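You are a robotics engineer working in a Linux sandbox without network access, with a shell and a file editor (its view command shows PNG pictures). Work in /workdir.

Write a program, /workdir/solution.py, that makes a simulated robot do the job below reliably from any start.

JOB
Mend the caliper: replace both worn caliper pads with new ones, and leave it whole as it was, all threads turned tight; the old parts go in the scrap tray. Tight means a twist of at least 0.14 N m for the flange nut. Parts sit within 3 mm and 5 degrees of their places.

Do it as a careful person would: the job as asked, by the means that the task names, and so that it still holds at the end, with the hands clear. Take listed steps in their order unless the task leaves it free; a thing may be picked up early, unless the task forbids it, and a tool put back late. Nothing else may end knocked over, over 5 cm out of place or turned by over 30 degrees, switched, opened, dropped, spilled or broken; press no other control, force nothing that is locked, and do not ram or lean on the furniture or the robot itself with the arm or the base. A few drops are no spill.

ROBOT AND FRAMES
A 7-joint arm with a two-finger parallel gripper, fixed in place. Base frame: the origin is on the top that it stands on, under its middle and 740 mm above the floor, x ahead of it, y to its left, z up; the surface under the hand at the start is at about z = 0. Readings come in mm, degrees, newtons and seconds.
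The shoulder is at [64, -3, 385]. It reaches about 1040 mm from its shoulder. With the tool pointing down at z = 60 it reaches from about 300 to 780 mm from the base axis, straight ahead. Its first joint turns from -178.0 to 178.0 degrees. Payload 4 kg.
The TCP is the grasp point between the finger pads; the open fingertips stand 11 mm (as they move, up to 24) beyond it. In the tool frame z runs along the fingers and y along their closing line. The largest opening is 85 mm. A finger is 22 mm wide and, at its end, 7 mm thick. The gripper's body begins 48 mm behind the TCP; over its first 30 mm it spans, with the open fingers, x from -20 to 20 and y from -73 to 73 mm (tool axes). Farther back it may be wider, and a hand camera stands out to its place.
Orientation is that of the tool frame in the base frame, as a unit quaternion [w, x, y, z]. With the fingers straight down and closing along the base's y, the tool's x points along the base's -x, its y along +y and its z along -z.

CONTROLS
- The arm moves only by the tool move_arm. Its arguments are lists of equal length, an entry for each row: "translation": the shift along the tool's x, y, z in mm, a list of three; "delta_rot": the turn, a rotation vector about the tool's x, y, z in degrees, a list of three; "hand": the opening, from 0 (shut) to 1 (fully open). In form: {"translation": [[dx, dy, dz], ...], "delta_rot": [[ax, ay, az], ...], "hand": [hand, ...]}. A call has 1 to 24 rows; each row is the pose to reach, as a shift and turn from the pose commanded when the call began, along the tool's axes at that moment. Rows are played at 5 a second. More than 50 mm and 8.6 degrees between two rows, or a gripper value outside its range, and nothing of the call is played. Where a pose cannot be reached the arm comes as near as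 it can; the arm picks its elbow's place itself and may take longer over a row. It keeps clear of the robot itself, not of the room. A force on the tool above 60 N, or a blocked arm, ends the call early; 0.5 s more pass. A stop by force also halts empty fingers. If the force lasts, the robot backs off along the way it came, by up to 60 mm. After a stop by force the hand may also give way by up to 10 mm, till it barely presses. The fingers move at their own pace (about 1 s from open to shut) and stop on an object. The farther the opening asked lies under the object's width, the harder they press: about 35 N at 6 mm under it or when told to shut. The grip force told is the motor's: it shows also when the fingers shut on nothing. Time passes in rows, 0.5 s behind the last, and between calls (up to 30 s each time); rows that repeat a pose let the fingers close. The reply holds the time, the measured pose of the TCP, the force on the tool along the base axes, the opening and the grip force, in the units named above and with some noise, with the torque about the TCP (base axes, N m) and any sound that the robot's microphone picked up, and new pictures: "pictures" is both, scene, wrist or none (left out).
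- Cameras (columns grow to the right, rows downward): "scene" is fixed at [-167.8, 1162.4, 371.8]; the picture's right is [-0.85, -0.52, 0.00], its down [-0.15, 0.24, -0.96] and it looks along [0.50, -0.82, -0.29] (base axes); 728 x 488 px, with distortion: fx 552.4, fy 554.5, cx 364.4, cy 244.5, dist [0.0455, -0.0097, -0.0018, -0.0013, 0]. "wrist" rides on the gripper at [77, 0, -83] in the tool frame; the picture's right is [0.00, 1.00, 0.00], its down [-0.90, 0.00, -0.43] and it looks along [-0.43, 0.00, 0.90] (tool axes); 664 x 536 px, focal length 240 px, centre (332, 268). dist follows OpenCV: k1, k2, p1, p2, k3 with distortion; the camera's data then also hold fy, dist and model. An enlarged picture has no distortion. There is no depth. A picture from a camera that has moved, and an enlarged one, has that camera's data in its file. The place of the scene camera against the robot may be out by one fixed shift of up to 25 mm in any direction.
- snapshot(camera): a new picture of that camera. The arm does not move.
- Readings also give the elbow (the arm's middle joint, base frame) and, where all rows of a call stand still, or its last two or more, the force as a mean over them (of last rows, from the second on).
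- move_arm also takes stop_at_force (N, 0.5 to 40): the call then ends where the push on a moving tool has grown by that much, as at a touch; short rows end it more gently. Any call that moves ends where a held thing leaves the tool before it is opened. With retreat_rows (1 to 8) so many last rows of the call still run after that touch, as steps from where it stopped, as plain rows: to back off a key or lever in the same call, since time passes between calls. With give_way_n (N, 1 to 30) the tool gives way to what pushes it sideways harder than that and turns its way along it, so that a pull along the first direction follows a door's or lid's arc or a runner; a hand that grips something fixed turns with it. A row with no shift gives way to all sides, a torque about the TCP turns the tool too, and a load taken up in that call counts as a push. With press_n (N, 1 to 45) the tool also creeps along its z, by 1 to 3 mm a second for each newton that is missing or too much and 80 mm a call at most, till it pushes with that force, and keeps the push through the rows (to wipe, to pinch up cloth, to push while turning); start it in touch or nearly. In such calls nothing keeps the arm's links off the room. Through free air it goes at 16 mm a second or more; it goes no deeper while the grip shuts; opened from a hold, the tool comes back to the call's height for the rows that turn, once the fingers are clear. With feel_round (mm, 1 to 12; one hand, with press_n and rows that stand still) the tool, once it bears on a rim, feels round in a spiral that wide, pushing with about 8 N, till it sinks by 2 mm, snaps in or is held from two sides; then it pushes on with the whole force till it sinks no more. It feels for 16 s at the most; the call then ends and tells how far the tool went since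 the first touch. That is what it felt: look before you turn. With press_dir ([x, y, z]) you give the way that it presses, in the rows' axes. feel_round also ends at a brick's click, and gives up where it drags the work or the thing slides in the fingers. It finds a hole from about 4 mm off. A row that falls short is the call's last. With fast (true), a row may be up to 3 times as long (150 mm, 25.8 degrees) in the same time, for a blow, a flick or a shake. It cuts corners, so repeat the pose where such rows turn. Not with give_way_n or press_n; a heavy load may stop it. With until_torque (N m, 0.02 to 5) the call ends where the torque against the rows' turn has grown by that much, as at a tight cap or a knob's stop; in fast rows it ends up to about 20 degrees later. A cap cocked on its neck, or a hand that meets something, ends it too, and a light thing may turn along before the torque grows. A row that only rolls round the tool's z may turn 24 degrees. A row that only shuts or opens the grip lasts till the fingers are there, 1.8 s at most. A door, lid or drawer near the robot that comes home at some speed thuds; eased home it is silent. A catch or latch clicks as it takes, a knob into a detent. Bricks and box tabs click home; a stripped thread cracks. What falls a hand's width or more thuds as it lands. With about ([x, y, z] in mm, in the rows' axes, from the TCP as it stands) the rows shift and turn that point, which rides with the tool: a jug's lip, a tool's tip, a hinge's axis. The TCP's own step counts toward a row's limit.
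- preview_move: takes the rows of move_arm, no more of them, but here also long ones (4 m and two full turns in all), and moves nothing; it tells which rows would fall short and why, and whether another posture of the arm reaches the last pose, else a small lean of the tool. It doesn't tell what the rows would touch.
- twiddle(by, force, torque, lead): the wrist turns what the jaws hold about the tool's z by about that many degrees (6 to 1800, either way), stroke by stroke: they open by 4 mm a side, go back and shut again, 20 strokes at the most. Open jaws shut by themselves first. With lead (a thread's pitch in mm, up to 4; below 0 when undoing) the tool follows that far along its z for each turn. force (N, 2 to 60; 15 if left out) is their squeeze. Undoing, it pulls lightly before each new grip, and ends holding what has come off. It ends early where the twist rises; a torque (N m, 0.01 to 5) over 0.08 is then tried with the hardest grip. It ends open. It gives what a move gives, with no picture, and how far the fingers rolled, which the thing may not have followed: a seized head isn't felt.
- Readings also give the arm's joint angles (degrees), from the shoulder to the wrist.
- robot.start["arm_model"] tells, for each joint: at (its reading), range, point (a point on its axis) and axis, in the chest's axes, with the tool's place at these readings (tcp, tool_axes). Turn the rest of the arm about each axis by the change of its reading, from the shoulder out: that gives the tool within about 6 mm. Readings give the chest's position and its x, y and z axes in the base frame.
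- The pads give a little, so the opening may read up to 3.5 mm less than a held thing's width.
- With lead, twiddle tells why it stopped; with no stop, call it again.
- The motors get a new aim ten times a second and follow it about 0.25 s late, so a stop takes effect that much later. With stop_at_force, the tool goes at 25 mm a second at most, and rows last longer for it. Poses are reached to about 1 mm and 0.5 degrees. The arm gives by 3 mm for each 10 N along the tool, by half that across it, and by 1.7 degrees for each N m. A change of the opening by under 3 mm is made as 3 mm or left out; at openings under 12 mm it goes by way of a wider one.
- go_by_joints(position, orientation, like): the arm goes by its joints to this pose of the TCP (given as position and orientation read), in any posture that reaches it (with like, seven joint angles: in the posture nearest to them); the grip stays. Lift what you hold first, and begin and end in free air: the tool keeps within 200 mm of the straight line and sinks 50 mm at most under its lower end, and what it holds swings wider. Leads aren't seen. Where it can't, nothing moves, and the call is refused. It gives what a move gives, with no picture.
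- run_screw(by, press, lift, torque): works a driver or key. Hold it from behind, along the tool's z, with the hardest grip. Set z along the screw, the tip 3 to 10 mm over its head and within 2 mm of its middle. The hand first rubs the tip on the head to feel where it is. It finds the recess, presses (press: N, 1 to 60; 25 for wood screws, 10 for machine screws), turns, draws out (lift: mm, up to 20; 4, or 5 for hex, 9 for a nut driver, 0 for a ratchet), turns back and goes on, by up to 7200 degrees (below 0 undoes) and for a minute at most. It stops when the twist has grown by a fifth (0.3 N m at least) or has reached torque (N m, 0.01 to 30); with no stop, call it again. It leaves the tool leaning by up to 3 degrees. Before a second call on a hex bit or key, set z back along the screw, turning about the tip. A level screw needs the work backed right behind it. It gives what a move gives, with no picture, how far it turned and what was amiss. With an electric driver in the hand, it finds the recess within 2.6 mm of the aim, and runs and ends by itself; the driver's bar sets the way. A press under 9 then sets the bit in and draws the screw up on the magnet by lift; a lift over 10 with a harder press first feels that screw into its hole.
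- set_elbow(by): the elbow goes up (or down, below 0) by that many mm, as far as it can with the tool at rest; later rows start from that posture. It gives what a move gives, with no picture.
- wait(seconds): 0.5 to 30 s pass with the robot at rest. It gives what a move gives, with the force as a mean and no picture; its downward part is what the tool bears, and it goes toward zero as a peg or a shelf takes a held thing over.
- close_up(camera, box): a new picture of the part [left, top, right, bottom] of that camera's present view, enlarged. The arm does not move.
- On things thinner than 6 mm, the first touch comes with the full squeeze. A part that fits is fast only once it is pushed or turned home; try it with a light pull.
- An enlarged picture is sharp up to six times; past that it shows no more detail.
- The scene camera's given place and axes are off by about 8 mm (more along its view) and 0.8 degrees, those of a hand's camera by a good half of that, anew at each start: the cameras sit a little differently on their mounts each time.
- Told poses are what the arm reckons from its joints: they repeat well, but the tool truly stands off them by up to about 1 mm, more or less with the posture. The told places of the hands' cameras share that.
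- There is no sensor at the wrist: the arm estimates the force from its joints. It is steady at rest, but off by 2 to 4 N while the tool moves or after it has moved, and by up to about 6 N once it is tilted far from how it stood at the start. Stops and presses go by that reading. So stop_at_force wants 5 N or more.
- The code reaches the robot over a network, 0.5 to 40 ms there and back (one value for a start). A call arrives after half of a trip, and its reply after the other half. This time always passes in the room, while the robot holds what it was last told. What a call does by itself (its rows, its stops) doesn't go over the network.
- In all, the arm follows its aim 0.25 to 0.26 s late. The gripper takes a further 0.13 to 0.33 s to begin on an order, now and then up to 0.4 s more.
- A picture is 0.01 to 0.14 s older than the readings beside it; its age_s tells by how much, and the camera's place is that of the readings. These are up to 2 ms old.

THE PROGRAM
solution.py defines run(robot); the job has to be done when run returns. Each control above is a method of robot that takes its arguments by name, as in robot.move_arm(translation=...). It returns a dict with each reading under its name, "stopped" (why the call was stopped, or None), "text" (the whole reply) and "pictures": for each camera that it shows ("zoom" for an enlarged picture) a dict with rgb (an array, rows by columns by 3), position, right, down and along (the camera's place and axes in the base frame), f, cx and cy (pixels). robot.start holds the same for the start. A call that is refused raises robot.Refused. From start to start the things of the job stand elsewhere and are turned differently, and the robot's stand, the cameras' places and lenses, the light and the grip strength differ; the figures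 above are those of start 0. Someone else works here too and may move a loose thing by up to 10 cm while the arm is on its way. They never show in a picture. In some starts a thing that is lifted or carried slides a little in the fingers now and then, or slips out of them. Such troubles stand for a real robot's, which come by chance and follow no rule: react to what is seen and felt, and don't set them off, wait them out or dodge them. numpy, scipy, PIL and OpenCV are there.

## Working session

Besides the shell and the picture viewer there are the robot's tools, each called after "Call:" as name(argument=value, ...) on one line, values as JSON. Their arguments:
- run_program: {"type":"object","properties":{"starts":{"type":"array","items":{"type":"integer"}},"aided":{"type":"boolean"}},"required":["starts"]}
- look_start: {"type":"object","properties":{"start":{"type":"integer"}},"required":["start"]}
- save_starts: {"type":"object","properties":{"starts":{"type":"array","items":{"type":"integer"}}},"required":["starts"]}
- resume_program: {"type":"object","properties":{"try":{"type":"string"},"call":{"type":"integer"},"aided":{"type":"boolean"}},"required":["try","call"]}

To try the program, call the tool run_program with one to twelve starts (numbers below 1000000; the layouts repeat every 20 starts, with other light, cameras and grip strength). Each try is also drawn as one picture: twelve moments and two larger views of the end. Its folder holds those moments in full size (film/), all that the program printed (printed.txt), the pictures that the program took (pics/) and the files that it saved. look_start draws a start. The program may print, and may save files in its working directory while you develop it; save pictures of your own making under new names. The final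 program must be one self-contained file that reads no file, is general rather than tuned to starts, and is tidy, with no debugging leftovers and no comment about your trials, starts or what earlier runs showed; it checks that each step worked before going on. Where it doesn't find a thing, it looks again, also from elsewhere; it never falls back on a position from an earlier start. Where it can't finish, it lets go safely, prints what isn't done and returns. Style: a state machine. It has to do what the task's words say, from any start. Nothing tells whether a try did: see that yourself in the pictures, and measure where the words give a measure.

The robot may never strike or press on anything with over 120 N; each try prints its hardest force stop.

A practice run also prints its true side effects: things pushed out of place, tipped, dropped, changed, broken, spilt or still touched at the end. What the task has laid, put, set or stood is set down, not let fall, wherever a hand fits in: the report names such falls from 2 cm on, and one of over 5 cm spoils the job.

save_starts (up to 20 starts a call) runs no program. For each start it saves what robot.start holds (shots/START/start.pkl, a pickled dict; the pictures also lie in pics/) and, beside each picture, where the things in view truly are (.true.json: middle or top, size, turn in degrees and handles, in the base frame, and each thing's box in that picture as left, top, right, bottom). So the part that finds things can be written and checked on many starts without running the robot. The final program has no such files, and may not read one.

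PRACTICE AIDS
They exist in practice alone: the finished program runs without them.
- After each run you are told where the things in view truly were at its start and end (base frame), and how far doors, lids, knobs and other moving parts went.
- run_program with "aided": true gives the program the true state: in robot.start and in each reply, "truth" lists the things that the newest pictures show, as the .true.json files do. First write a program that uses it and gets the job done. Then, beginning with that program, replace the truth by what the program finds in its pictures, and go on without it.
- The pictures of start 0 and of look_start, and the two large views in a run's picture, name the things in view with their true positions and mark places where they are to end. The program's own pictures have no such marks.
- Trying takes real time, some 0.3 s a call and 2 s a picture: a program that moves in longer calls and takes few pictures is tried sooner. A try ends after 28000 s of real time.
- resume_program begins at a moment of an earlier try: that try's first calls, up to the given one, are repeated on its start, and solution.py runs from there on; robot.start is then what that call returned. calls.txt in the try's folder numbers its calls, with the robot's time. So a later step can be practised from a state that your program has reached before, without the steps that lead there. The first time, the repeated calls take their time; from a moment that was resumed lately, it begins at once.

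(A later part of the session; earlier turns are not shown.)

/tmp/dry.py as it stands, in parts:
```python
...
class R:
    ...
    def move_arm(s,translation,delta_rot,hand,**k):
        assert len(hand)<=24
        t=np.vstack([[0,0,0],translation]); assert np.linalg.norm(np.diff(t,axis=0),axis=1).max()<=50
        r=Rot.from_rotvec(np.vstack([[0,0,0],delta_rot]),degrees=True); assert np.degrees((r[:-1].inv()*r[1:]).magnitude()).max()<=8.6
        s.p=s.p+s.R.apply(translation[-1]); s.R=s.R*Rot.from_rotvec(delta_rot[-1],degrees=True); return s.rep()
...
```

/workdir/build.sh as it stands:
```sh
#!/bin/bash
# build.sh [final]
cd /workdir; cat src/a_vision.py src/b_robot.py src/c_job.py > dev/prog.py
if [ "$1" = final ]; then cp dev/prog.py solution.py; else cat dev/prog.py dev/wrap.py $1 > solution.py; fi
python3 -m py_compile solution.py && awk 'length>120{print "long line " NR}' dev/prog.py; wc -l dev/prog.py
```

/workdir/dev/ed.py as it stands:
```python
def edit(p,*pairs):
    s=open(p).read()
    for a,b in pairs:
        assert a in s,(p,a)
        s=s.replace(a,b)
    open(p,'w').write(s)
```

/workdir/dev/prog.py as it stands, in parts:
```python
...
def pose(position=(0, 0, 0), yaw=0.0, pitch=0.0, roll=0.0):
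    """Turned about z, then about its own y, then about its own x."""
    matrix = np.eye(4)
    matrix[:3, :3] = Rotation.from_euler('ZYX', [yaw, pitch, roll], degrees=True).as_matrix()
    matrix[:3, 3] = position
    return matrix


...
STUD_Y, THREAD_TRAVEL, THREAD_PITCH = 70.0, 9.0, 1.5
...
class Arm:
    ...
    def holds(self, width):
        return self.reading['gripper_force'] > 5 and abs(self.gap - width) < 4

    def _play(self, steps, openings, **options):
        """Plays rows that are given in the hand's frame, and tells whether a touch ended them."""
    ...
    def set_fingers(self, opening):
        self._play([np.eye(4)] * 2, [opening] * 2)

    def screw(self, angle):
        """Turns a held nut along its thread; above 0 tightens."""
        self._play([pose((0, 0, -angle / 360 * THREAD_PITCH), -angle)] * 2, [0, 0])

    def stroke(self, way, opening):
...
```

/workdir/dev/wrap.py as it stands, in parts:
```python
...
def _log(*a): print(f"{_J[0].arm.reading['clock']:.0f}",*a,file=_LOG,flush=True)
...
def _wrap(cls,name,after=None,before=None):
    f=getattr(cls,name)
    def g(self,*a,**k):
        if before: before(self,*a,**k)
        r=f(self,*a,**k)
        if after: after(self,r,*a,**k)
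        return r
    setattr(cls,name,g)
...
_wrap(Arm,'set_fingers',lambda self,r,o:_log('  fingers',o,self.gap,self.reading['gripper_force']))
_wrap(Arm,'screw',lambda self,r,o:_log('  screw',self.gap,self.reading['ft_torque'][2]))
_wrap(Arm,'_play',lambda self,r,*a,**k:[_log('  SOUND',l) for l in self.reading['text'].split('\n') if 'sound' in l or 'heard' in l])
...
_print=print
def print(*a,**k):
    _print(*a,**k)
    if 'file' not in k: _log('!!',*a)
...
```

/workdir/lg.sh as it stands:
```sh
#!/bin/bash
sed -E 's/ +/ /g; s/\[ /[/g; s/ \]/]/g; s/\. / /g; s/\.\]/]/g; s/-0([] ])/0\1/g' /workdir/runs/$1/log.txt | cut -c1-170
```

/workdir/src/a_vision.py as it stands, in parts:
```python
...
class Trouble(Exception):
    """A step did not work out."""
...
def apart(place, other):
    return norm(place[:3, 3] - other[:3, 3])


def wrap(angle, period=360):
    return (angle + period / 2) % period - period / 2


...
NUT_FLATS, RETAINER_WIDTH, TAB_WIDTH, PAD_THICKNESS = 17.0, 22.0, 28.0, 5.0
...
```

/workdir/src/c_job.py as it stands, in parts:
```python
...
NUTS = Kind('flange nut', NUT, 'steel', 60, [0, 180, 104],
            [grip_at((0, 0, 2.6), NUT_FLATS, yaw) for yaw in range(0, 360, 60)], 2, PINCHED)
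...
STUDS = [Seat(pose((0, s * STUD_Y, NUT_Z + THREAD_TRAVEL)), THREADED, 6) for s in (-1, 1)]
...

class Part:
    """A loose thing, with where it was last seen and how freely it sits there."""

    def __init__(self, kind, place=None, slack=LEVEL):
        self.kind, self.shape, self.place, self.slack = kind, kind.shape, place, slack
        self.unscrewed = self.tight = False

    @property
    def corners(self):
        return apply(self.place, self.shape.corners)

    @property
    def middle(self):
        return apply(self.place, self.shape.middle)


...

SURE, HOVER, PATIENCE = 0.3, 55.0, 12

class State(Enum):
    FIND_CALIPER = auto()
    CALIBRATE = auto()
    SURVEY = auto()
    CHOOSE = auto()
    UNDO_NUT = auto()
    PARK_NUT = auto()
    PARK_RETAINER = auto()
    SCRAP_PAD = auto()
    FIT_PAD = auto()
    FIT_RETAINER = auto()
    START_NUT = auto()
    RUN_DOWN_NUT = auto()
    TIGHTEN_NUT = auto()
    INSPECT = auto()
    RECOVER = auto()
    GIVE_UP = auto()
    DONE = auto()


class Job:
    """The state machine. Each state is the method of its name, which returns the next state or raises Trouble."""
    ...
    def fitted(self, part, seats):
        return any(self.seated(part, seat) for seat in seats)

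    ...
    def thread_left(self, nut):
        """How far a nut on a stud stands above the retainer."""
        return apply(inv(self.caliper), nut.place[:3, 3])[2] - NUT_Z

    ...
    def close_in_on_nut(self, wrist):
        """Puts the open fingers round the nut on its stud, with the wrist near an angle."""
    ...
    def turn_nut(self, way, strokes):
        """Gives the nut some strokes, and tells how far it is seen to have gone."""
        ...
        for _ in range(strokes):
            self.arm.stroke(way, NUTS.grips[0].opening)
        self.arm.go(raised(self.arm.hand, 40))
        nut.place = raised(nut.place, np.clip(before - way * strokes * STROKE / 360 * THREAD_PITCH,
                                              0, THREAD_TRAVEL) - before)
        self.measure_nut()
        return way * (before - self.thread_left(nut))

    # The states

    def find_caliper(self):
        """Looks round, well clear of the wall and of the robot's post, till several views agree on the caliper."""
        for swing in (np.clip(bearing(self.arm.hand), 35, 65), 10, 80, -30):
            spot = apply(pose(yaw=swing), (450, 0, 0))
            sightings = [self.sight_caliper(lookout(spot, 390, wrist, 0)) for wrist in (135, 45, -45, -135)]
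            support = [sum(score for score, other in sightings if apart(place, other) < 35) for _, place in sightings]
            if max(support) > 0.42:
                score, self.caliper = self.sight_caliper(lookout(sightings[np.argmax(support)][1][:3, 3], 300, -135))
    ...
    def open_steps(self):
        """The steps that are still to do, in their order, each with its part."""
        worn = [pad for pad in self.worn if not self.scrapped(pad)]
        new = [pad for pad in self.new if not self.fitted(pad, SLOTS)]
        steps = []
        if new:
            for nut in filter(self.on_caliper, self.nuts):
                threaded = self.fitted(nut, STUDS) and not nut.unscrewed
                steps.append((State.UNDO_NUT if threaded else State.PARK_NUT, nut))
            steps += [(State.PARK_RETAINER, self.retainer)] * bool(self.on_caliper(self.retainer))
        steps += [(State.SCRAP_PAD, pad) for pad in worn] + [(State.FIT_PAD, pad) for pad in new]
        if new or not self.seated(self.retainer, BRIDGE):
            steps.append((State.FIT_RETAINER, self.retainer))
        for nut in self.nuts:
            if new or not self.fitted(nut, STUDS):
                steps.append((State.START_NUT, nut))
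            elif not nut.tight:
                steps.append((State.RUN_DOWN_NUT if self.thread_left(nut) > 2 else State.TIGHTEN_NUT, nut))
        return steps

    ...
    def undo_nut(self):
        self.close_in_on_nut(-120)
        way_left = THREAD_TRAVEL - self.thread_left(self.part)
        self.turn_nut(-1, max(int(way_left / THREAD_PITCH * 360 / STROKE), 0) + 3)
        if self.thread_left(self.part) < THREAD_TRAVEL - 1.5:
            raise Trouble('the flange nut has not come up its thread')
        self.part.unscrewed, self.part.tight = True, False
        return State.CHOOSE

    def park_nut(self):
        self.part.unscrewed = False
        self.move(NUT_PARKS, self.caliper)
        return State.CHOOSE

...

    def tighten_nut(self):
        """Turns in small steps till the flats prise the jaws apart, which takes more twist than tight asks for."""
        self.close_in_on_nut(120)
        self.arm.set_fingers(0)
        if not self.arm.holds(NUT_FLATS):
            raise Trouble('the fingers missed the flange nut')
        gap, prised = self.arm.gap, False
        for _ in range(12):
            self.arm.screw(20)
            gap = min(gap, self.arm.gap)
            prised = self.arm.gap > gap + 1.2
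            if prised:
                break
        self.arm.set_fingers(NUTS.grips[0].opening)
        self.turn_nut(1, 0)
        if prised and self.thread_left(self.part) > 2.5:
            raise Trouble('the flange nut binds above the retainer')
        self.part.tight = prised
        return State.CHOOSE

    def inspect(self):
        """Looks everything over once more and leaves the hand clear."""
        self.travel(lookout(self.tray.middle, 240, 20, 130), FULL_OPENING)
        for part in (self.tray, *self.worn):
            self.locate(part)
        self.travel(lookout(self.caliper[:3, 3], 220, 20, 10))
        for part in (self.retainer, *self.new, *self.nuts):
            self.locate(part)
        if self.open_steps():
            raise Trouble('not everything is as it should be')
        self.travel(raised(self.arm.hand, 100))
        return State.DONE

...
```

```bash
cd /workdir; ./lg.sh 018_start17 | sed -n '/START_NUT/,$p' | cut -c1-120; ./lg.sh 018_start32 | grep -A14 TIGHTEN | cut -c1-100
```

```text
457 == START_NUT
459 fit nut pic 58 0.73 [112.8 -99.2 0 -179.6 0 0] err [-0.5 -1.1 -1.1] tilt 0
464 lower short 0.9 lateral [-0.5 -0.3] hand [112.3 -99.5 27.7 -119.4 0.3 -0.3] F [-0.6, -0.4, 0.9]
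466 fingers 0 16.8 22.9
467 !! START_NUT: stopped in row 5: the held thing left the tool; the commanded pose is now the measured one
467 == RECOVER
468 fingers 20 20.0 0.0
470 fit nut pic 59 0.73 [113.4 -100.2 0 -178.8 0 0] err [0 -1.1 -1.1] tilt 0
470 == START_NUT
473 fit nut pic 60 0.74 [113.3 -100.1 0 -178.9 0 0] err [0 -1 -1.1] tilt 0
478 lower short 0.1 lateral [0.6 0.2] hand [113.9 -99.9 26.9 -119 -0.1 0] F [-1.1, 0.3, 0.1]
480 fingers 0 16.8 22.7
484 fit nut pic 61 0.54 in hand [0.5 0 -26.4 -60 -0.5 0.9] err [-0.9 -0.7 -0.6] tilt 0
484 caliper [-0.2 0 0 -0.1 0 0]
489 lower short 0.6 lateral [0.2 -0.1] hand [0 -70.1 123.1 -120.1 1.3 0.1] F [-1.3, -0.4, 0.8]
490 fingers 30.0 30.4 0.1
493 fit nut pic 63 0.50 [0 -70 96.5 -120.7 0 0] err [-0.4 -1 0.4] tilt 0
493 == RUN_DOWN_NUT
497 fit nut pic 64 0.60 [-0.1 -70 95.9 -119.9 0 0] err [-0.4 -1.1 -0.1] tilt 0
502 lower short 0.1 lateral [-0.4 0] hand [-0.4 -70 122.9 0.2 -0.4 -0.1] F [-0.1, -0.8, -0.2]
528 fit nut pic 65 0.61 [-0.1 -70 93.5 -119.4 0 0] err [-0.4 -1.1 0.4] tilt 0
528 == RUN_DOWN_NUT
529 fit nut pic 66 0.61 [-0.1 -70.1 93.5 -119.2 0 0] err [-0.4 -1.2 0.4] tilt 0
533 lower short 0.4 lateral [-0.2 -0.1] hand [-0.2 -70.2 120.7 0.6 0.3 -0.1] F [-0.7, -0.6, -0.3]
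576 fit nut pic 67 0.59 [-0.1 -70 88.5 -118.1 0 0] err [-0.4 -1.1 0.4] tilt 0
576 == TIGHTEN_NUT
577 fit nut pic 68 0.59 [-0.1 -70.1 87.9 -117.8 0 0] err [-0.5 -1.2 -0.2] tilt 0
581 lower short 0.3 lateral [0.6 -0.5] hand [0.5 -70.6 115.1 2.3 -0.2 0.2] F [0.3, 0.0, -0.1]
582 fingers 0 16.8 22.9
584 screw 16.8 0.38
584 screw 16.8 0.14
585 screw 16.8 0.0
586 screw 16.8 0.15
587 screw 16.8 0.25
588 screw 16.8 0.22
589 screw 16.8 0.21
590 screw 16.8 0.28
591 screw 16.8 0.09
592 screw 16.8 0.09
593 screw 16.8 0.26
594 screw 16.8 0.1
596 fingers 30.0 30.4 0.0
597 fit nut pic 69 0.68 [0.1 -70 88.9 -116.8 0 0] err [-0.3 -1 1.8] tilt 0
597 == TIGHTEN_NUT
605 fit nut pic 70 0.57 [0.1 -69.9 87.2 -117.9 0 0] err [-0.3 -1 0.1] tilt 0
609 lower short 0.0 lateral [-0.4 -0.3] hand [-0.3 -70.2 114.1 2.5 0.2 0.3] F [-0.9, -0.1, 0.2]
610 fingers 0 16.8 23.1
611 screw 17.1 0.25
612 screw 19.1 0.2
614 fingers 30.0 30.4 0.1
615 fit nut pic 71 0.60 [0.1 -69.9 87.7 -136.4 0 0] err [-0.3 -1 0.7] tilt 0
615 == START_NUT
618 fit nut pic 72 0.75 [112 -149.2 0 119.1 0 0] err [-0.2 -1.1 -1.1] tilt 0
624 lower short 0.1 lateral [-0.1 0.3] hand [111.9 -148.9 26.9 -120.9 0.1 0.2] F [-1.3, -0.9, 0.2]
625 fingers 0 16.8 23.4
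630 fit nut pic 73 0.49 in hand [0.5 0 -26.6 -120 0.6 1] err [-0.5 -0.6 -0.1] tilt 1
630 caliper [-0.1 0.4 0 0 0 0]
635 lower short 0.4 lateral [0.2 -0.2] hand [0.1 70.1 123 -120.1 1.1 -0.3] F [0.0, -0.2, 1.6]
636 fingers 30.0 30.4 0.1
639 fit nut pic 75 0.71 [0.1 70 95.2 -179.9 0 0] err [-0.5 -1.1 -0.9] tilt 0
639 == RUN_DOWN_NUT
643 fit nut pic 76 0.63 [0.1 70.1 96.5 -179.9 0 0] err [-0.6 -1 0.5] tilt 0
647 lower short 0.1 lateral [-0.1 0.1] hand [0 70.2 123.5 0.4 0 -0.1] F [-0.3, 0.1, -0.5]
674 fit nut pic 77 0.65 [0 70.1 93.1 -178.9 0 0] err [-0.6 -1 0] tilt 0
674 == RUN_DOWN_NUT
676 fit nut pic 78 0.64 [0 70.1 93.2 -178.8 0 0] err [-0.6 -1 0.1] tilt 0
680 lower short -0.3 lateral [0.2 -0.1] hand [0.2 70 119.8 1.2 0.4 0] F [-0.1, 0.6, -0.6]
724 fit nut pic 79 0.58 [0 70.1 87.8 -177.8 0 0] err [-0.6 -1 -0.2] tilt 0
724 == TIGHTEN_NUT
725 fit nut pic 80 0.56 [0 70.1 87.7 -177.7 0 0] err [-0.6 -1 -0.4] tilt 0
729 lower short 0.3 lateral [0.1 -0.1] hand [0.1 70 114.9 2.4 0.2 0] F [-1.8, 0.1, -0.1]
731 fingers 0 16.8 23.4
732 screw 16.8 0.03
733 screw 16.8 0.12
734 screw 16.8 0.1
735 screw 16.8 0.13
736 screw 16.8 0.07
736 screw 16.8 0.21
738 screw 16.8 0.12
738 screw 16.8 0.14
739 screw 16.8 0.11
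740 screw 16.8 0.13
742 screw 16.8 0.17
743 screw 16.8 0.15
744 fingers 30.0 30.4 0.0
745 fit nut pic 81 0.50 [0.1 70.2 90.2 -176.6 0 0] err [-0.5 -0.8 3.1] tilt 0 <<<<
745 == RUN_DOWN_NUT
753 fit nut pic 82 0.53 [0.1 70.5 87.6 -179.3 0 0] err [-0.5 -0.6 0.5] tilt 0
758 lower short 0.3 lateral [-0.2 -0.6] hand [-0.1 69.9 114.8 0.6 0.2 0] F [-0.6, 0.5, 0.5]
768 fit nut pic 83 0.63 [0.1 70.2 86.9 -133.9 0 0] err [-0.5 -0.8 -0.2] tilt 0
768 == TIGHTEN_NUT
770 fit nut pic 84 0.57 [0.1 70.1 86.8 -134 0 0] err [-0.5 -1 -0.3] tilt 0
774 lower short -0.1 lateral [0 0] hand [0.1 70.1 113.6 -14.3 0 0] F [0.4, 0.2, -0.3]
775 fingers 0 17.1 23.0
776 screw 19.1 0.13
778 fingers 30.0 30.4 0.1
778 fit nut pic 85 0.62 [0 70 87.1 -134.8 0 0] err [-0.6 -1 0] tilt 0
778 == INSPECT
781 fit tray pic 86 0.62 [0.3 250.3 0 -180 0 0] err [-0.6 -0.7 -0.5] tilt 0
781 fit worn pic 87 0.61 [1.7 322.2 9.5 -20.8 90 69.7] err [-0.5 -0.8 -0.5] tilt 90
781 fit worn pic 88 0.46 [0.5 251.1 6.5 160.6 -90 -70.6] err [-0.4 0 -0.5] tilt 90
784 fit ret pic 89 0.76 [0.1 0.8 78.6 0 0 -0.2] err [-0.4 -1.3 -0.9] tilt 0
784 fit new pic 90 0.57 [20.3 0 28.2 179.8 0 0] err [0.3 -1 -0.3] tilt 0
784 fit new pic 91 0.56 [-20.1 -0.3 28.2 -0.1 -0.1 0] err [-0.1 -1.4 -0.2] tilt 0
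784 fit nut pic 92 0.47 [0.1 -69.9 87.9 -136.3 0 0] err [-0.3 -1 0.8] tilt 0
784 fit nut pic 93 0.74 [0 69.9 88.9 -75.8 0 0] err [-0.6 -1.1 1.8] tilt 0
601 == TIGHTEN_NUT
602 fit nut pic 66 0.63 [0 -70.3 88.7 -177.1 0 0] err [-0.9 0.3 1.4] tilt 0
606 lower short 0.5 lateral [0.2 0.1] hand [0.2 -70.2 116.1 3.4 0 0.2] F [0.6, 1.2, 0.3]
608 fingers 0 16.9 30.2
608 screw 16.9 0.09
609 screw 16.9 0.13
610 screw 16.9 -0.23
611 screw 16.9 0.07
612 screw 16.9 0.04
613 screw 16.9 -0.03
614 screw 16.9 0.26
615 screw 16.9 0.14
616 screw 16.9 0.16
617 screw 16.9 0.15
618 screw 16.9 0.06
--
622 == TIGHTEN_NUT
630 fit nut pic 68 0.61 [0.2 -70 87.2 -176.8 0 0] err [-0.7 0.6 0.8] tilt 0
634 lower short -0.1 lateral [-0.1 0.3] hand [0.1 -69.7 114 3.1 -0.2 -0.1] F [-0.4, 0.0, -0.2]
636 fingers 0 16.9 29.4
636 screw 17.3 0.17
637 screw 18.7 0.27
639 fingers 30.0 29.9 0.0
640 fit nut pic 69 0.52 [0.1 -70.1 86.8 -140.8 0 0] err [-0.7 0.5 0.4] tilt 0
640 == START_NUT
644 fit nut pic 70 0.75 [112 -149 0 60.4 0 0] err [-0.7 0.8 -0.4] tilt 0
649 lower short 0.1 lateral [0.2 0] hand [112.2 -148.9 27 -120 0 -0.3] F [-0.6, 0.3, 0.7]
650 fingers 0 16.9 29.8
655 fit nut pic 71 0.51 in hand [0.4 0 -26.5 180 0.7 0] err [-0.8 0.5 0.7] tilt 0
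655 caliper [0.2 0.3 -0.1 0 0 0]
660 lower short 0.6 lateral [0.5 -0.1] hand [0.8 70.3 123 -120 0.6 -0.1] F [0.6, -0.2, 1.3]
--
754 == TIGHTEN_NUT
755 fit nut pic 78 0.64 [0.1 69.8 87.9 121.3 0 0] err [-0.9 0.4 0.5] tilt 0
759 lower short 0.0 lateral [0.2 0.3] hand [0.3 70.1 114.8 1.4 -0.5 -0.1] F [-0.4, 0.6, 0.5]
761 fingers 0 16.9 29.8
762 screw 16.9 -0.11
763 screw 16.9 0.08
764 screw 16.9 0.27
765 screw 16.9 0.08
766 screw 16.9 -0.04
767 screw 16.9 0.05
768 screw 16.9 0.14
769 screw 16.9 0.16
770 screw 16.9 0.01
771 screw 16.9 0.28
772 screw 16.9 0.16
--
777 == TIGHTEN_NUT
785 fit nut pic 80 0.60 [0.2 70 87 -120.5 0 0] err [-0.8 0.6 0.6] tilt 0
789 lower short -0.0 lateral [0.2 -0.2] hand [0.4 69.8 113.8 -0.5 0.3 0.3] F [0.2, -0.3, 0.2]
790 fingers 0 17.3 29.6
791 screw 17.3 0.47
792 screw 19.1 0.28
794 fingers 30.0 30.2 0.0
795 fit nut pic 81 0.67 [0.3 70.1 87.6 -141.2 0 0] err [-0.8 0.7 1.2] tilt 0
795 == INSPECT
797 fit tray pic 82 0.58 [-0.2 250.3 0 0 0 0] err [-1.5 0.9 0.2] tilt 0
797 fit worn pic 83 0.59 [-1.5 324.9 9.5 44.8 90 134.4] err [-1.6 1.5 0.2] tilt 90
797 fit worn pic 84 0.43 [-0.2 252.8 6.5 -142.4 -90 -128] err [-1.7 1.4 0.2] tilt 90
800 fit ret pic 85 0.74 [0.2 1.3 77.9 0 0 -0.1] err [-0.7 0.9 -0.8] tilt 0
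800 fit new pic 86 0.49 [-20.2 1 27.2 0.4 0 0] err [-0.7 0.6 -0.5] tilt 0
800 fit new pic 87 0.55 [20.4 0.2 27.5 -180 -0.2 -0.1] err [-1 0.7 -0.3] tilt 0
```

```bash
cd /workdir; grep -n -E ' (60[5-9]|61[0-2])\.[0-9] s' runs/018_start17/calls.txt; cat > dev/x1.py <<'E'

def run(robot):
    def yaw():
        t=[t for t in robot.snapshot(camera='wrist')['truth'] if t['name']=='flange nut']
        p=np.array(robot.start['position']); t=min(t,key=lambda t:norm(t['centre']-p)); return t['yaw']
    def tq(n=40):
        r=[robot.wait(seconds=.5) for _ in range(n)]; a=np.array([x['ft_torque'][2] for x in r]); return f"T {a.mean():.3f}±{a.std()/n**.5:.3f} gap {np.mean([x['finger_gap'] for x in r]):.2f} F {r[-1]['gripper_force']}"
    def turn(a,h=0): return robot.move_arm(translation=[[0,0,a/240]]*2,delta_rot=[[0,0,a]]*2,hand=[h]*2)
    _print('open',tq(),yaw())
    turn(0); _print('shut',tq(),yaw())
    for k in range(11):
        turn(4); _print(4*k+4,tq(),yaw())
    turn(0,.36); _print('open',tq(),yaw())
    r=robot.twiddle(by=90,force=60,torque=.5,lead=1.5); _print(r['text'][:500],yaw())
E
./build.sh dev/x1.py
```

```text
309:309 607.0 s move_arm
310:310 608.0 s move_arm
311:311 609.2 s move_arm
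312:312 610.5 s move_arm
313:313 611.4 s move_arm
314:314 612.4 s move_arm
1215 dev/prog.py
```

Call:
resume_program(try="018_start17", call=311, aided=true)

```text
start 17: the program ran to its end; ended at 1198 s after 589 calls; force stops 0; side effects: none; picture: runs/019_start17/film.png
truly, at the start (base frame, mm): pad retainer middle [225.0, 430.0, 92.0], turned -90.0 degrees; new caliper pad middle [185.0, 200.0, 45.0], turned -90.0 degrees; new caliper pad middle [260.0, 200.0, 45.0], turned -90.0 degrees; flange nut middle [225.0, 500.0, 104.0], turned -90.0 degrees; flange nut middle [225.0, 360.0, 104.0], turned -90.0 degrees; worn caliper pad middle [206.0, 430.0, 73.0], turned -90.0 degrees; worn caliper pad middle [244.0, 430.0, 73.0], turned 90.0 degrees; scrap top [225.0, 680.0, 16.0], turned -90.0 degrees; brake caliper middle [225.0, 430.0, 63.0], turned -90.0 degrees; caliper board middle [255.0, 430.0, 13.0], turned -90.0 degrees; scrap tray middle [225.0, 680.0, 27.0], turned -90.0 degrees
truly, at the end (base frame, mm): pad retainer middle [225.0, 430.0, 92.0], turned -91.0 degrees; new caliper pad middle [240.0, 430.0, 73.0], turned 89.0 degrees; new caliper pad middle [210.0, 429.0, 73.0], turned -91.0 degrees; flange nut middle [337.0, 281.0, 18.0], turned 150.0 degrees; flange nut middle [225.0, 360.0, 104.0], turned 124.0 degrees; worn caliper pad middle [226.0, 719.0, 20.0], turned 180.0 degrees; worn caliper pad middle [225.0, 647.0, 20.0], turned 0.0 degrees; scrap top [225.0, 680.0, 16.0], turned -90.0 degrees; brake caliper middle [225.0, 430.0, 63.0], turned -90.0 degrees; caliper board middle [255.0, 430.0, 13.0], turned -90.0 degrees; caliper leaflet middle [522.0, 410.0, 133.0], turned -93.0 degrees; scrap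 tray middle [225.0, 680.0, 27.0], turned -90.0 degrees; blue shorts middle [246.0, -74.0, 33.0], its own corners (two of the hem, then the upper outer ends) [[237.0, -126.0, 1.0], [354.0, -121.0, 1.0], [368.0, -13.0, 3.0], [219.0, 14.0, 3.0]], the middle of its top edge [324.0, -57.0, 1.0], 18% lying open
open T 0.203±0.001 gap 30.40 F 0.1 152.0
shut T 0.189±0.002 gap 16.80 F 23.2 153.0
4 T 0.084±0.002 gap 16.80 F 22.7 149.0
8 T 0.102±0.002 gap 16.80 F 22.7 145.0
12 T 0.229±0.002 gap 16.80 F 22.7 141.0
16 T 0.223±0.003 gap 17.10 F 22.9 137.0
20 T 0.271±0.005 gap 17.10 F 22.9 133.0
24 T 0.223±0.006 gap 17.34 F 22.9 130.0
28 T 0.216±0.004 gap 17.57 F 22.7 127.0
32 T 0.293±0.006 gap 17.78 F 23.1 125.0
36 T 0.324±0.006 gap 18.00 F 22.9 124.0
40 T 0.227±0.006 gap 18.30 F 22.7 124.0
44 T 0.208±0.006 gap 18.80 F 22.2 124.0
open T 0.099±0.001 gap 30.70 F 0.0 124.0
clock: 1198.0
position: [224.7, 359.0, 125.9]
orientation: [-0.003, 0.912, 0.41, 0.001]
wrist_force: [-0.6, 1.4, -1.1]
mean force: [-0.59, 1.48, -0.96]
ft_torque: [-0.08, -0.22, 0.04]
finger_gap: 28.7
gripper_force: 0.0
joint angles: [74.4, 37.8, 13.2, 117.1, -18.6, 26.7, 1.2]
elbow: [135.1, 247.9, 717.0]
chest position: [0.2, 0.1, 384.8]
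chest axes: [[1.0, 0.0, 0.0], [0.0, 1.0, 0.0], [0.0, 0.0, 1.0]]
fingers rolled: 90.0
strokes: 2 124.0
```

```bash
cd /workdir/dev; python3 - <<'E'
from ed import edit
s=open('../src/c_job.py').read()
a=s.index('    def tighten_nut(self):'); b=s.index('    def inspect(self):')
s=s[:a]+'''    def seat_nut(self):
        if self.turn_till_prised(20):
            if self.thread_left(self.part) > 3.5:
                raise Trouble('the flange nut binds above the retainer')
            self.part.thread = Thread.SNUG
        return State.CHOOSE

    def tighten_nut(self):
        """Turned slowly, the nut takes a twist of 0.2 N m or more before its flats prise the jaws apart."""
        self.part.thread = Thread.TIGHT if self.turn_till_prised(3) else Thread.CAUGHT
        return State.CHOOSE

'''+s[b:]
open('../src/c_job.py','w').write(s)
edit('../src/c_job.py',
('''    # The states
''','''    def turn_till_prised(self, step):
        """Screws the nut down in steps, and tells whether it came to resist so much that it prised the jaws apart."""
        self.close_in_on_nut(120)
        self.arm.set_fingers(0)
        if not self.arm.holds(NUT_FLATS):
            raise Trouble('the fingers missed the flange nut')
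        gaps = [self.arm.gap]
        while len(gaps) <= min(240 / step, 20) and gaps[-1] < min(gaps) + 1.2:
            self.arm.screw(step)
            gaps.append(self.arm.gap)
        self.arm.set_fingers(NUTS.grips[0].opening)
        self.turn_nut(1, 0)
        return gaps[-1] >= min(gaps) + 1.2

    # The states
'''),
('''class Part:
''','''class Thread(Enum):
    FREE = auto()
    CAUGHT = auto()
    SNUG = auto()
    TIGHT = auto()


class Part:
'''),
("        self.unscrewed = self.tight = False\n","        self.thread = Thread.CAUGHT  # for a nut on a stud\n"),
("    TIGHTEN_NUT = auto()\n","    SEAT_NUT = auto()\n    TIGHTEN_NUT = auto()\n"),
("threaded = self.fitted(nut, STUDS) and not nut.unscrewed","threaded = self.fitted(nut, STUDS) and nut.thread is not Thread.FREE"),
('''            elif not nut.tight:
                steps.append((State.RUN_DOWN_NUT if self.thread_left(nut) > 2 else State.TIGHTEN_NUT, nut))
''','''            elif nut.thread is Thread.SNUG:
                steps.append((State.TIGHTEN_NUT, nut))
            elif nut.thread is not Thread.TIGHT:
                steps.append((State.RUN_DOWN_NUT if self.thread_left(nut) > 2.5 else State.SEAT_NUT, nut))
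'''),
("self.part.unscrewed, self.part.tight = True, False","self.part.thread = Thread.FREE"),
("self.part.unscrewed = False","self.part.thread = Thread.CAUGHT"),
)
edit('wrap.py',("_wrap(Arm,'screw',lambda self,r,o:_log('  screw',self.gap,self.reading['ft_torque'][2]))","_G=[]\n_wrap(Arm,'screw',lambda self,r,o:_G.append(self.gap))\n_wrap(Job,'turn_till_prised',lambda self,r,o:(_log('  gaps',*_G),_G.clear()))"))
E
cd ..; ./build.sh
```

```text
1231 dev/prog.py
```

Call:
resume_program(try="018_start17", call=1, aided=true)

```text
start 17: the program crashed; ended at 2 s after 0 calls; force stops 0; side effects: none; picture: runs/020_start17/film.png
truly, at the start (base frame, mm): pad retainer middle [225.0, 430.0, 92.0], turned -90.0 degrees; new caliper pad middle [185.0, 200.0, 45.0], turned -90.0 degrees; new caliper pad middle [260.0, 200.0, 45.0], turned -90.0 degrees; flange nut middle [225.0, 500.0, 104.0], turned -90.0 degrees; flange nut middle [225.0, 360.0, 104.0], turned -90.0 degrees; worn caliper pad middle [206.0, 430.0, 73.0], turned -90.0 degrees; worn caliper pad middle [244.0, 430.0, 73.0], turned 90.0 degrees; scrap top [225.0, 680.0, 16.0], turned -90.0 degrees; brake caliper middle [225.0, 430.0, 63.0], turned -90.0 degrees; caliper board middle [255.0, 430.0, 13.0], turned -90.0 degrees; scrap tray middle [225.0, 680.0, 27.0], turned -90.0 degrees
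truly, at the end (base frame, mm): pad retainer middle [225.0, 430.0, 92.0], turned -90.0 degrees; new caliper pad middle [185.0, 200.0, 45.0], turned -90.0 degrees; new caliper pad middle [260.0, 200.0, 45.0], turned -90.0 degrees; flange nut middle [225.0, 500.0, 104.0], turned -90.0 degrees; flange nut middle [225.0, 360.0, 104.0], turned -90.0 degrees; worn caliper pad middle [206.0, 430.0, 73.0], turned -90.0 degrees; worn caliper pad middle [244.0, 430.0, 73.0], turned 90.0 degrees; scrap top [225.0, 680.0, 16.0], turned -90.0 degrees; brake caliper middle [225.0, 430.0, 63.0], turned -90.0 degrees; caliper board middle [255.0, 430.0, 13.0], turned -90.0 degrees; caliper leaflet middle [522.0, 410.0, 133.0], turned -93.0 degrees
Traceback (most recent call last):
  File "solution.py", line 1291, in run
    job=Job(_Proxy(robot)); _J[0]=job
  File "solution.py", line 778, in __init__
    self.eye = Eye(self.arm)
               ~~~^^^^^^^^^^
  File "solution.py", line 624, in __init__
    self.arm, self.first = arm, arm.reading['pictures']['wrist']
                                ~~~~~~~~~~~~~~~~~~~~~~~^^^^^^^^^
KeyError: 'wrist'
```

```bash
cd /workdir/dev; python3 - <<'E'
from ed import edit
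edit('../src/b_robot.py',("arm, arm.reading['pictures']['wrist']","arm, arm.robot.snapshot(camera='wrist')['pictures']['wrist']"))
E
cd ..; ./build.sh; cat > sm.sh <<'E'
#!/bin/bash
# sm.sh runprefix : troubles, big errors, final nut turns
for d in /workdir/runs/$1_*; do r=$(basename $d); echo "$r F=$(grep -m1 'fingers 0' $d/log.txt | awk '{print $NF}') nuts $(grep 'fit nut' $d/log.txt | tail -2 | sed -E 's/.*pic [0-9]+ [0-9.]+ \[//; s/\].*//' | awk '{printf "z%.1f past%.0f ", $3, (720-$4)%60}') minscore $(grep -E 'fit (nut|ret|new|worn|tray)' $d/log.txt | grep -v '<<<<' | awk '{print $6,$3}' | sort -n | head -1)"; /workdir/lg.sh $r | grep -E '!!|SOUND|Traceback' | cut -c1-130 | head -8; /workdir/lg.sh $r | grep '<<<<' | grep -v 'fit caliper' | awk '$6>0.3' | cut -c1-110 | head -4; done
E
chmod +x sm.sh; ./sm.sh 018
```

```text
1231 dev/prog.py
018_start17 F=23.2 nuts z87.9 past16 z88.9 past16  minscore 0.40 worn
467 !! START_NUT: stopped in row 5: the held thing left the tool; the commanded pose is now the measured one
745 fit nut pic 81 0.50 [0.1 70.2 90.2 -176.6 0 0] err [-0.5 -0.8 3.1] tilt 0 <<<<
018_start32 F=29.9 nuts z85.7 past21 z88.3 past26  minscore 0.43 worn
```

Call:
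run_program(starts=[15,13], aided=true)

```text
start 15: the program ran to its end; ended at 827 s after 421 calls; force stops 0; side effects: none; picture: runs/021_start15/film.png
truly, at the start (base frame, mm): pad retainer middle [275.0, 480.0, 92.0], turned -90.0 degrees; new caliper pad middle [235.0, 250.0, 45.0], turned -90.0 degrees; new caliper pad middle [310.0, 250.0, 45.0], turned -90.0 degrees; flange nut middle [275.0, 550.0, 104.0], turned -90.0 degrees; flange nut middle [275.0, 410.0, 104.0], turned -90.0 degrees; worn caliper pad middle [256.0, 480.0, 73.0], turned -90.0 degrees; worn caliper pad middle [294.0, 480.0, 73.0], turned 90.0 degrees; scrap top [275.0, 730.0, 16.0], turned -90.0 degrees; brake caliper middle [275.0, 480.0, 63.0], turned -90.0 degrees; caliper board middle [305.0, 480.0, 13.0], turned -90.0 degrees
truly, at the end (base frame, mm): pad retainer middle [275.0, 481.0, 92.0], turned -90.0 degrees; new caliper pad middle [260.0, 481.0, 73.0], turned -90.0 degrees; new caliper pad middle [290.0, 480.0, 73.0], turned 90.0 degrees; flange nut middle [275.0, 550.0, 104.0], turned 5.0 degrees; flange nut middle [275.0, 410.0, 104.0], turned -115.0 degrees; worn caliper pad middle [275.0, 771.0, 20.0], turned 179.0 degrees; worn caliper pad middle [274.0, 699.0, 20.0], turned 0.0 degrees; scrap top [275.0, 730.0, 16.0], turned -90.0 degrees; brake caliper middle [275.0, 480.0, 63.0], turned -90.0 degrees; caliper board middle [305.0, 480.0, 13.0], turned -90.0 degrees; caliper leaflet middle [577.0, 454.0, 133.0], turned -91.0 degrees; scrap tray middle [275.0, 730.0, 27.0], turned -90.0 degrees
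clock 827.1

start 13: the program ran to its end; ended at 826 s after 420 calls; force stops 0; side effects: none; picture: runs/021_start13/film.png
truly, at the start (base frame, mm): pad retainer middle [225.0, 430.0, 92.0], turned -90.0 degrees; new caliper pad middle [185.0, 200.0, 45.0], turned -90.0 degrees; new caliper pad middle [260.0, 200.0, 45.0], turned -90.0 degrees; flange nut middle [225.0, 500.0, 104.0], turned -90.0 degrees; flange nut middle [225.0, 360.0, 104.0], turned -90.0 degrees; worn caliper pad middle [206.0, 430.0, 73.0], turned -90.0 degrees; worn caliper pad middle [244.0, 430.0, 73.0], turned 90.0 degrees; scrap top [225.0, 680.0, 16.0], turned -90.0 degrees; caliper leaflet middle [520.0, 430.0, 133.0], turned -89.0 degrees; brake caliper middle [225.0, 430.0, 63.0], turned -90.0 degrees; caliper board middle [255.0, 430.0, 13.0], turned -90.0 degrees
truly, at the end (base frame, mm): pad retainer middle [225.0, 431.0, 92.0], turned -90.0 degrees; new caliper pad middle [240.0, 432.0, 73.0], turned 90.0 degrees; new caliper pad middle [210.0, 432.0, 73.0], turned -90.0 degrees; flange nut middle [225.0, 501.0, 104.0], turned -112.0 degrees; flange nut middle [225.0, 361.0, 104.0], turned 7.0 degrees; worn caliper pad middle [224.0, 724.0, 20.0], turned -180.0 degrees; worn caliper pad middle [225.0, 648.0, 20.0], turned 0.0 degrees; scrap top [225.0, 681.0, 16.0], turned -90.0 degrees; brake caliper middle [225.0, 431.0, 63.0], turned -90.0 degrees; caliper board middle [255.0, 431.0, 13.0], turned -90.0 degrees; caliper leaflet middle [520.0, 430.0, 133.0], turned -89.0 degrees; scrap tray middle [225.0, 681.0, 27.0], turned -90.0 degrees
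clock 825.9
```

```bash
cd /workdir; ./sm.sh 021; grep -h gaps runs/021*/log.txt
```

```text
021_start13 F=34.2 nuts z87.4 past25 z89.2 past22  minscore 0.44 new
37 fit tray pic 19 0.49 [0.3 251.4 0 0.1 0 0] err [-0.7 2.4 -0.6] tilt 0 <<<<
39 fit new pic 21 0.61 [-44.6 -228.6 0 0 0 0] err [1.1 2.4 -0.6] tilt 0 <<<<
39 fit new pic 22 0.57 [30.1 -228.7 0 0 0 0] err [0.8 2.5 -0.6] tilt 0 <<<<
42 fit new pic 24 0.58 [30 -228.7 0 0.1 0 0] err [0.6 2.4 -0.6] tilt 0 <<<<
021_start15 F=40.8 nuts z87.5 past28 z87.5 past26  minscore 0.45 nut
306 fit nut pic 33 0.62 in hand [0.6 0 -28.3 -180 1.4 0] err [-0.8 -1.7 -2.1] tilt 0 <<<<
618   gaps 16.7 16.7 16.7 16.7 16.7 16.7 16.7 16.7 16.7 16.7 16.7 16.7
636   gaps 17.3 19.2
651   gaps 17.3 17.7 18.1 18.4 18.8
784   gaps 16.7 16.7 16.7 16.7 16.7 16.7 16.7 16.7 16.7 16.7 16.7 16.7
802   gaps 17.3 19.2
816   gaps 17.3 17.7 18.1
620   gaps 16.7 16.7 16.7 16.7 16.7 16.7 16.7 16.7 16.7 16.7 16.7 16.7
638   gaps 17.1 19.4
650   gaps 17.1 17.5 17.9
784   gaps 16.7 16.7 16.7 16.7 16.7 16.7 16.7 16.7 16.7 16.7 16.7 16.7
802   gaps 17.1 18.6
818   gaps 17.1 17.5 17.9 18.2 18.6
```

```bash
cd /workdir; cat > dev/x1.py <<'E'

def run(robot):
    def yaw():
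        t=[t for t in robot.snapshot(camera='wrist')['truth'] if t['name']=='flange nut']
        p=np.array(robot.start['position']); t=min(t,key=lambda t:norm(t['centre']-p)); return t['yaw']
    def turn(a,h=0): return robot.move_arm(translation=[[0,0,a/240]]*2,delta_rot=[[0,0,a]]*2,hand=[h]*2)
    Y=lambda r:np.degrees(2*np.arctan2(r['orientation'][2],r['orientation'][1]))
    y0,n0=Y(robot.start),yaw()
    def regrip():
        r=turn(0,.36); d=wrap((yaw()-n0)-(Y(r)-y0),360)
        for _ in range(3): turn(-d/3,.36)
        return turn(0)
    def go(step,wait,lim=2.0):
        g=[regrip()['finger_gap']]
        while g[-1]<16.8+lim and len(g)<30:
            r=turn(step)
            if wait: r=robot.wait(seconds=wait)
            g.append(r['finger_gap'])
        _print(step,wait,'->',yaw(),*g)
    def loosen():
        regrip(); turn(-15); turn(-15); _print('loose',yaw())
    go(3,0); go(3,0); loosen(); go(20,0); go(3,0); go(3,5); go(3,20); loosen(); go(4,3)
E
./build.sh dev/x1.py
```

```text
1231 dev/prog.py
```

Call:
resume_program(try="018_start17", call=311, aided=true)

```text
start 17: the program ran to its end; ended at 892 s after 126 calls; force stops 0; side effects: pc nut is still touched; picture: runs/022_start17/film.png
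truly, at the start (base frame, mm): pad retainer middle [225.0, 430.0, 92.0], turned -90.0 degrees; new caliper pad middle [185.0, 200.0, 45.0], turned -90.0 degrees; new caliper pad middle [260.0, 200.0, 45.0], turned -90.0 degrees; flange nut middle [225.0, 500.0, 104.0], turned -90.0 degrees; flange nut middle [225.0, 360.0, 104.0], turned -90.0 degrees; worn caliper pad middle [206.0, 430.0, 73.0], turned -90.0 degrees; worn caliper pad middle [244.0, 430.0, 73.0], turned 90.0 degrees; scrap top [225.0, 680.0, 16.0], turned -90.0 degrees; brake caliper middle [225.0, 430.0, 63.0], turned -90.0 degrees; caliper board middle [255.0, 430.0, 13.0], turned -90.0 degrees; scrap tray middle [225.0, 680.0, 27.0], turned -90.0 degrees
truly, at the end (base frame, mm): pad retainer middle [225.0, 431.0, 92.0], turned -91.0 degrees; new caliper pad middle [240.0, 430.0, 73.0], turned 89.0 degrees; new caliper pad middle [210.0, 430.0, 73.0], turned -91.0 degrees; flange nut middle [337.0, 281.0, 18.0], turned 150.0 degrees; flange nut middle [225.0, 360.0, 104.0], turned 124.0 degrees; worn caliper pad middle [226.0, 719.0, 20.0], turned 180.0 degrees; worn caliper pad middle [225.0, 647.0, 20.0], turned 0.0 degrees; scrap top [225.0, 680.0, 16.0], turned -90.0 degrees; brake caliper middle [225.0, 430.0, 63.0], turned -90.0 degrees; caliper board middle [255.0, 430.0, 13.0], turned -90.0 degrees; caliper leaflet middle [522.0, 410.0, 133.0], turned -93.0 degrees; scrap tray middle [225.0, 680.0, 27.0], turned -90.0 degrees; blue shorts middle [246.0, -74.0, 33.0], its own corners (two of the hem, then the upper outer ends) [[237.0, -126.0, 1.0], [354.0, -121.0, 1.0], [368.0, -13.0, 3.0], [219.0, 14.0, 3.0]], the middle of its top edge [324.0, -57.0, 1.0], 18% lying open
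3 0 -> 133.0 16.8 16.8 16.8 16.8 16.8 17.1 17.1 17.1 17.7 18.0 18.3 18.8
3 0 -> 132.0 16.8 17.1 17.7 18.0 18.3 18.8
loose 162.0
20 0 -> 134.0 16.8 16.8 18.3 19.7
3 0 -> 133.0 17.1 17.1 17.7 18.0 18.3 18.8
3 5 -> 130.0 17.1 17.1 17.7 18.0 18.3 18.3 18.8
3 20 -> 125.0 17.1 17.1 17.1 17.7 18.0 18.3 18.3 18.8
loose 125.0
4 3 -> 124.0 16.8 17.1 18.0 18.3 18.8
```

```bash
cd /workdir/dev; python3 - <<'E'
from ed import edit
edit('../src/c_job.py',
('''    def turn_till_prised(self, step):
''','''    def turn_till_prised(self, step, dwell=0.0):
'''),
('''gaps[-1] < min(gaps) + 1.2:
            self.arm.screw(step)
''','''gaps[-1] < min(gaps) + PRISED:
            self.arm.screw(step, dwell * (self.arm.reading['gripper_force'] < 30))
'''),
("return gaps[-1] >= min(gaps) + 1.2","return gaps[-1] >= min(gaps) + PRISED"),
("SURE, HOVER, PATIENCE = 0.3, 55.0, 12","SURE, HOVER, PRISED, PATIENCE = 0.3, 55.0, 1.3, 12"),
('''"""Turned slowly, the nut takes a twist of 0.2 N m or more before its flats prise the jaws apart."""''','''"""Prising the jaws apart takes 0.2 N m or more, and a weak grip is given time to draw the nut up further."""'''),
("self.turn_till_prised(3)","self.turn_till_prised(3, dwell=10)"))
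edit('../src/b_robot.py',
('''    def screw(self, angle):
        """Turns a held nut along its thread; above 0 tightens."""
        self._play([pose((0, 0, -angle / 360 * THREAD_PITCH), -angle)] * 2, [0, 0])
''','''    def screw(self, angle, dwell):
        """Turns a held nut down its thread, and keeps up the twist for some seconds."""
        self._play([pose((0, 0, -angle / 360 * THREAD_PITCH), -angle)] * 2, [0, 0])
        if dwell:
            self.reading = self.robot.wait(seconds=dwell)
'''))
edit('wrap.py',("lambda self,r,o:_G.append","lambda self,r,*o:_G.append"),("lambda self,r,o:(_log('  gaps'","lambda self,r,*o,**k:(_log('  gaps'"))
E
cd ..; ./build.sh; python3 - <<'E'
import sys; sys.path.insert(0,'/workdir/dev')
import prog,inspect; print(inspect.getsource(prog.Job.turn_till_prised))
E
```

```text
1233 dev/prog.py
    def turn_till_prised(self, step, dwell=0.0):
        """Screws the nut down in steps, and tells whether it came to resist so much that it prised the jaws apart."""
        self.close_in_on_nut(120)
        self.arm.set_fingers(0)
        if not self.arm.holds(NUT_FLATS):
            raise Trouble('the fingers missed the flange nut')
        gaps = [self.arm.gap]
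        while len(gaps) <= min(240 / step, 20) and gaps[-1] < min(gaps) + PRISED:
            self.arm.screw(step, dwell * (self.arm.reading['gripper_force'] < 30))
            gaps.append(self.arm.gap)
        self.arm.set_fingers(NUTS.grips[0].opening)
        self.turn_nut(1, 0)
        return gaps[-1] >= min(gaps) + PRISED
```

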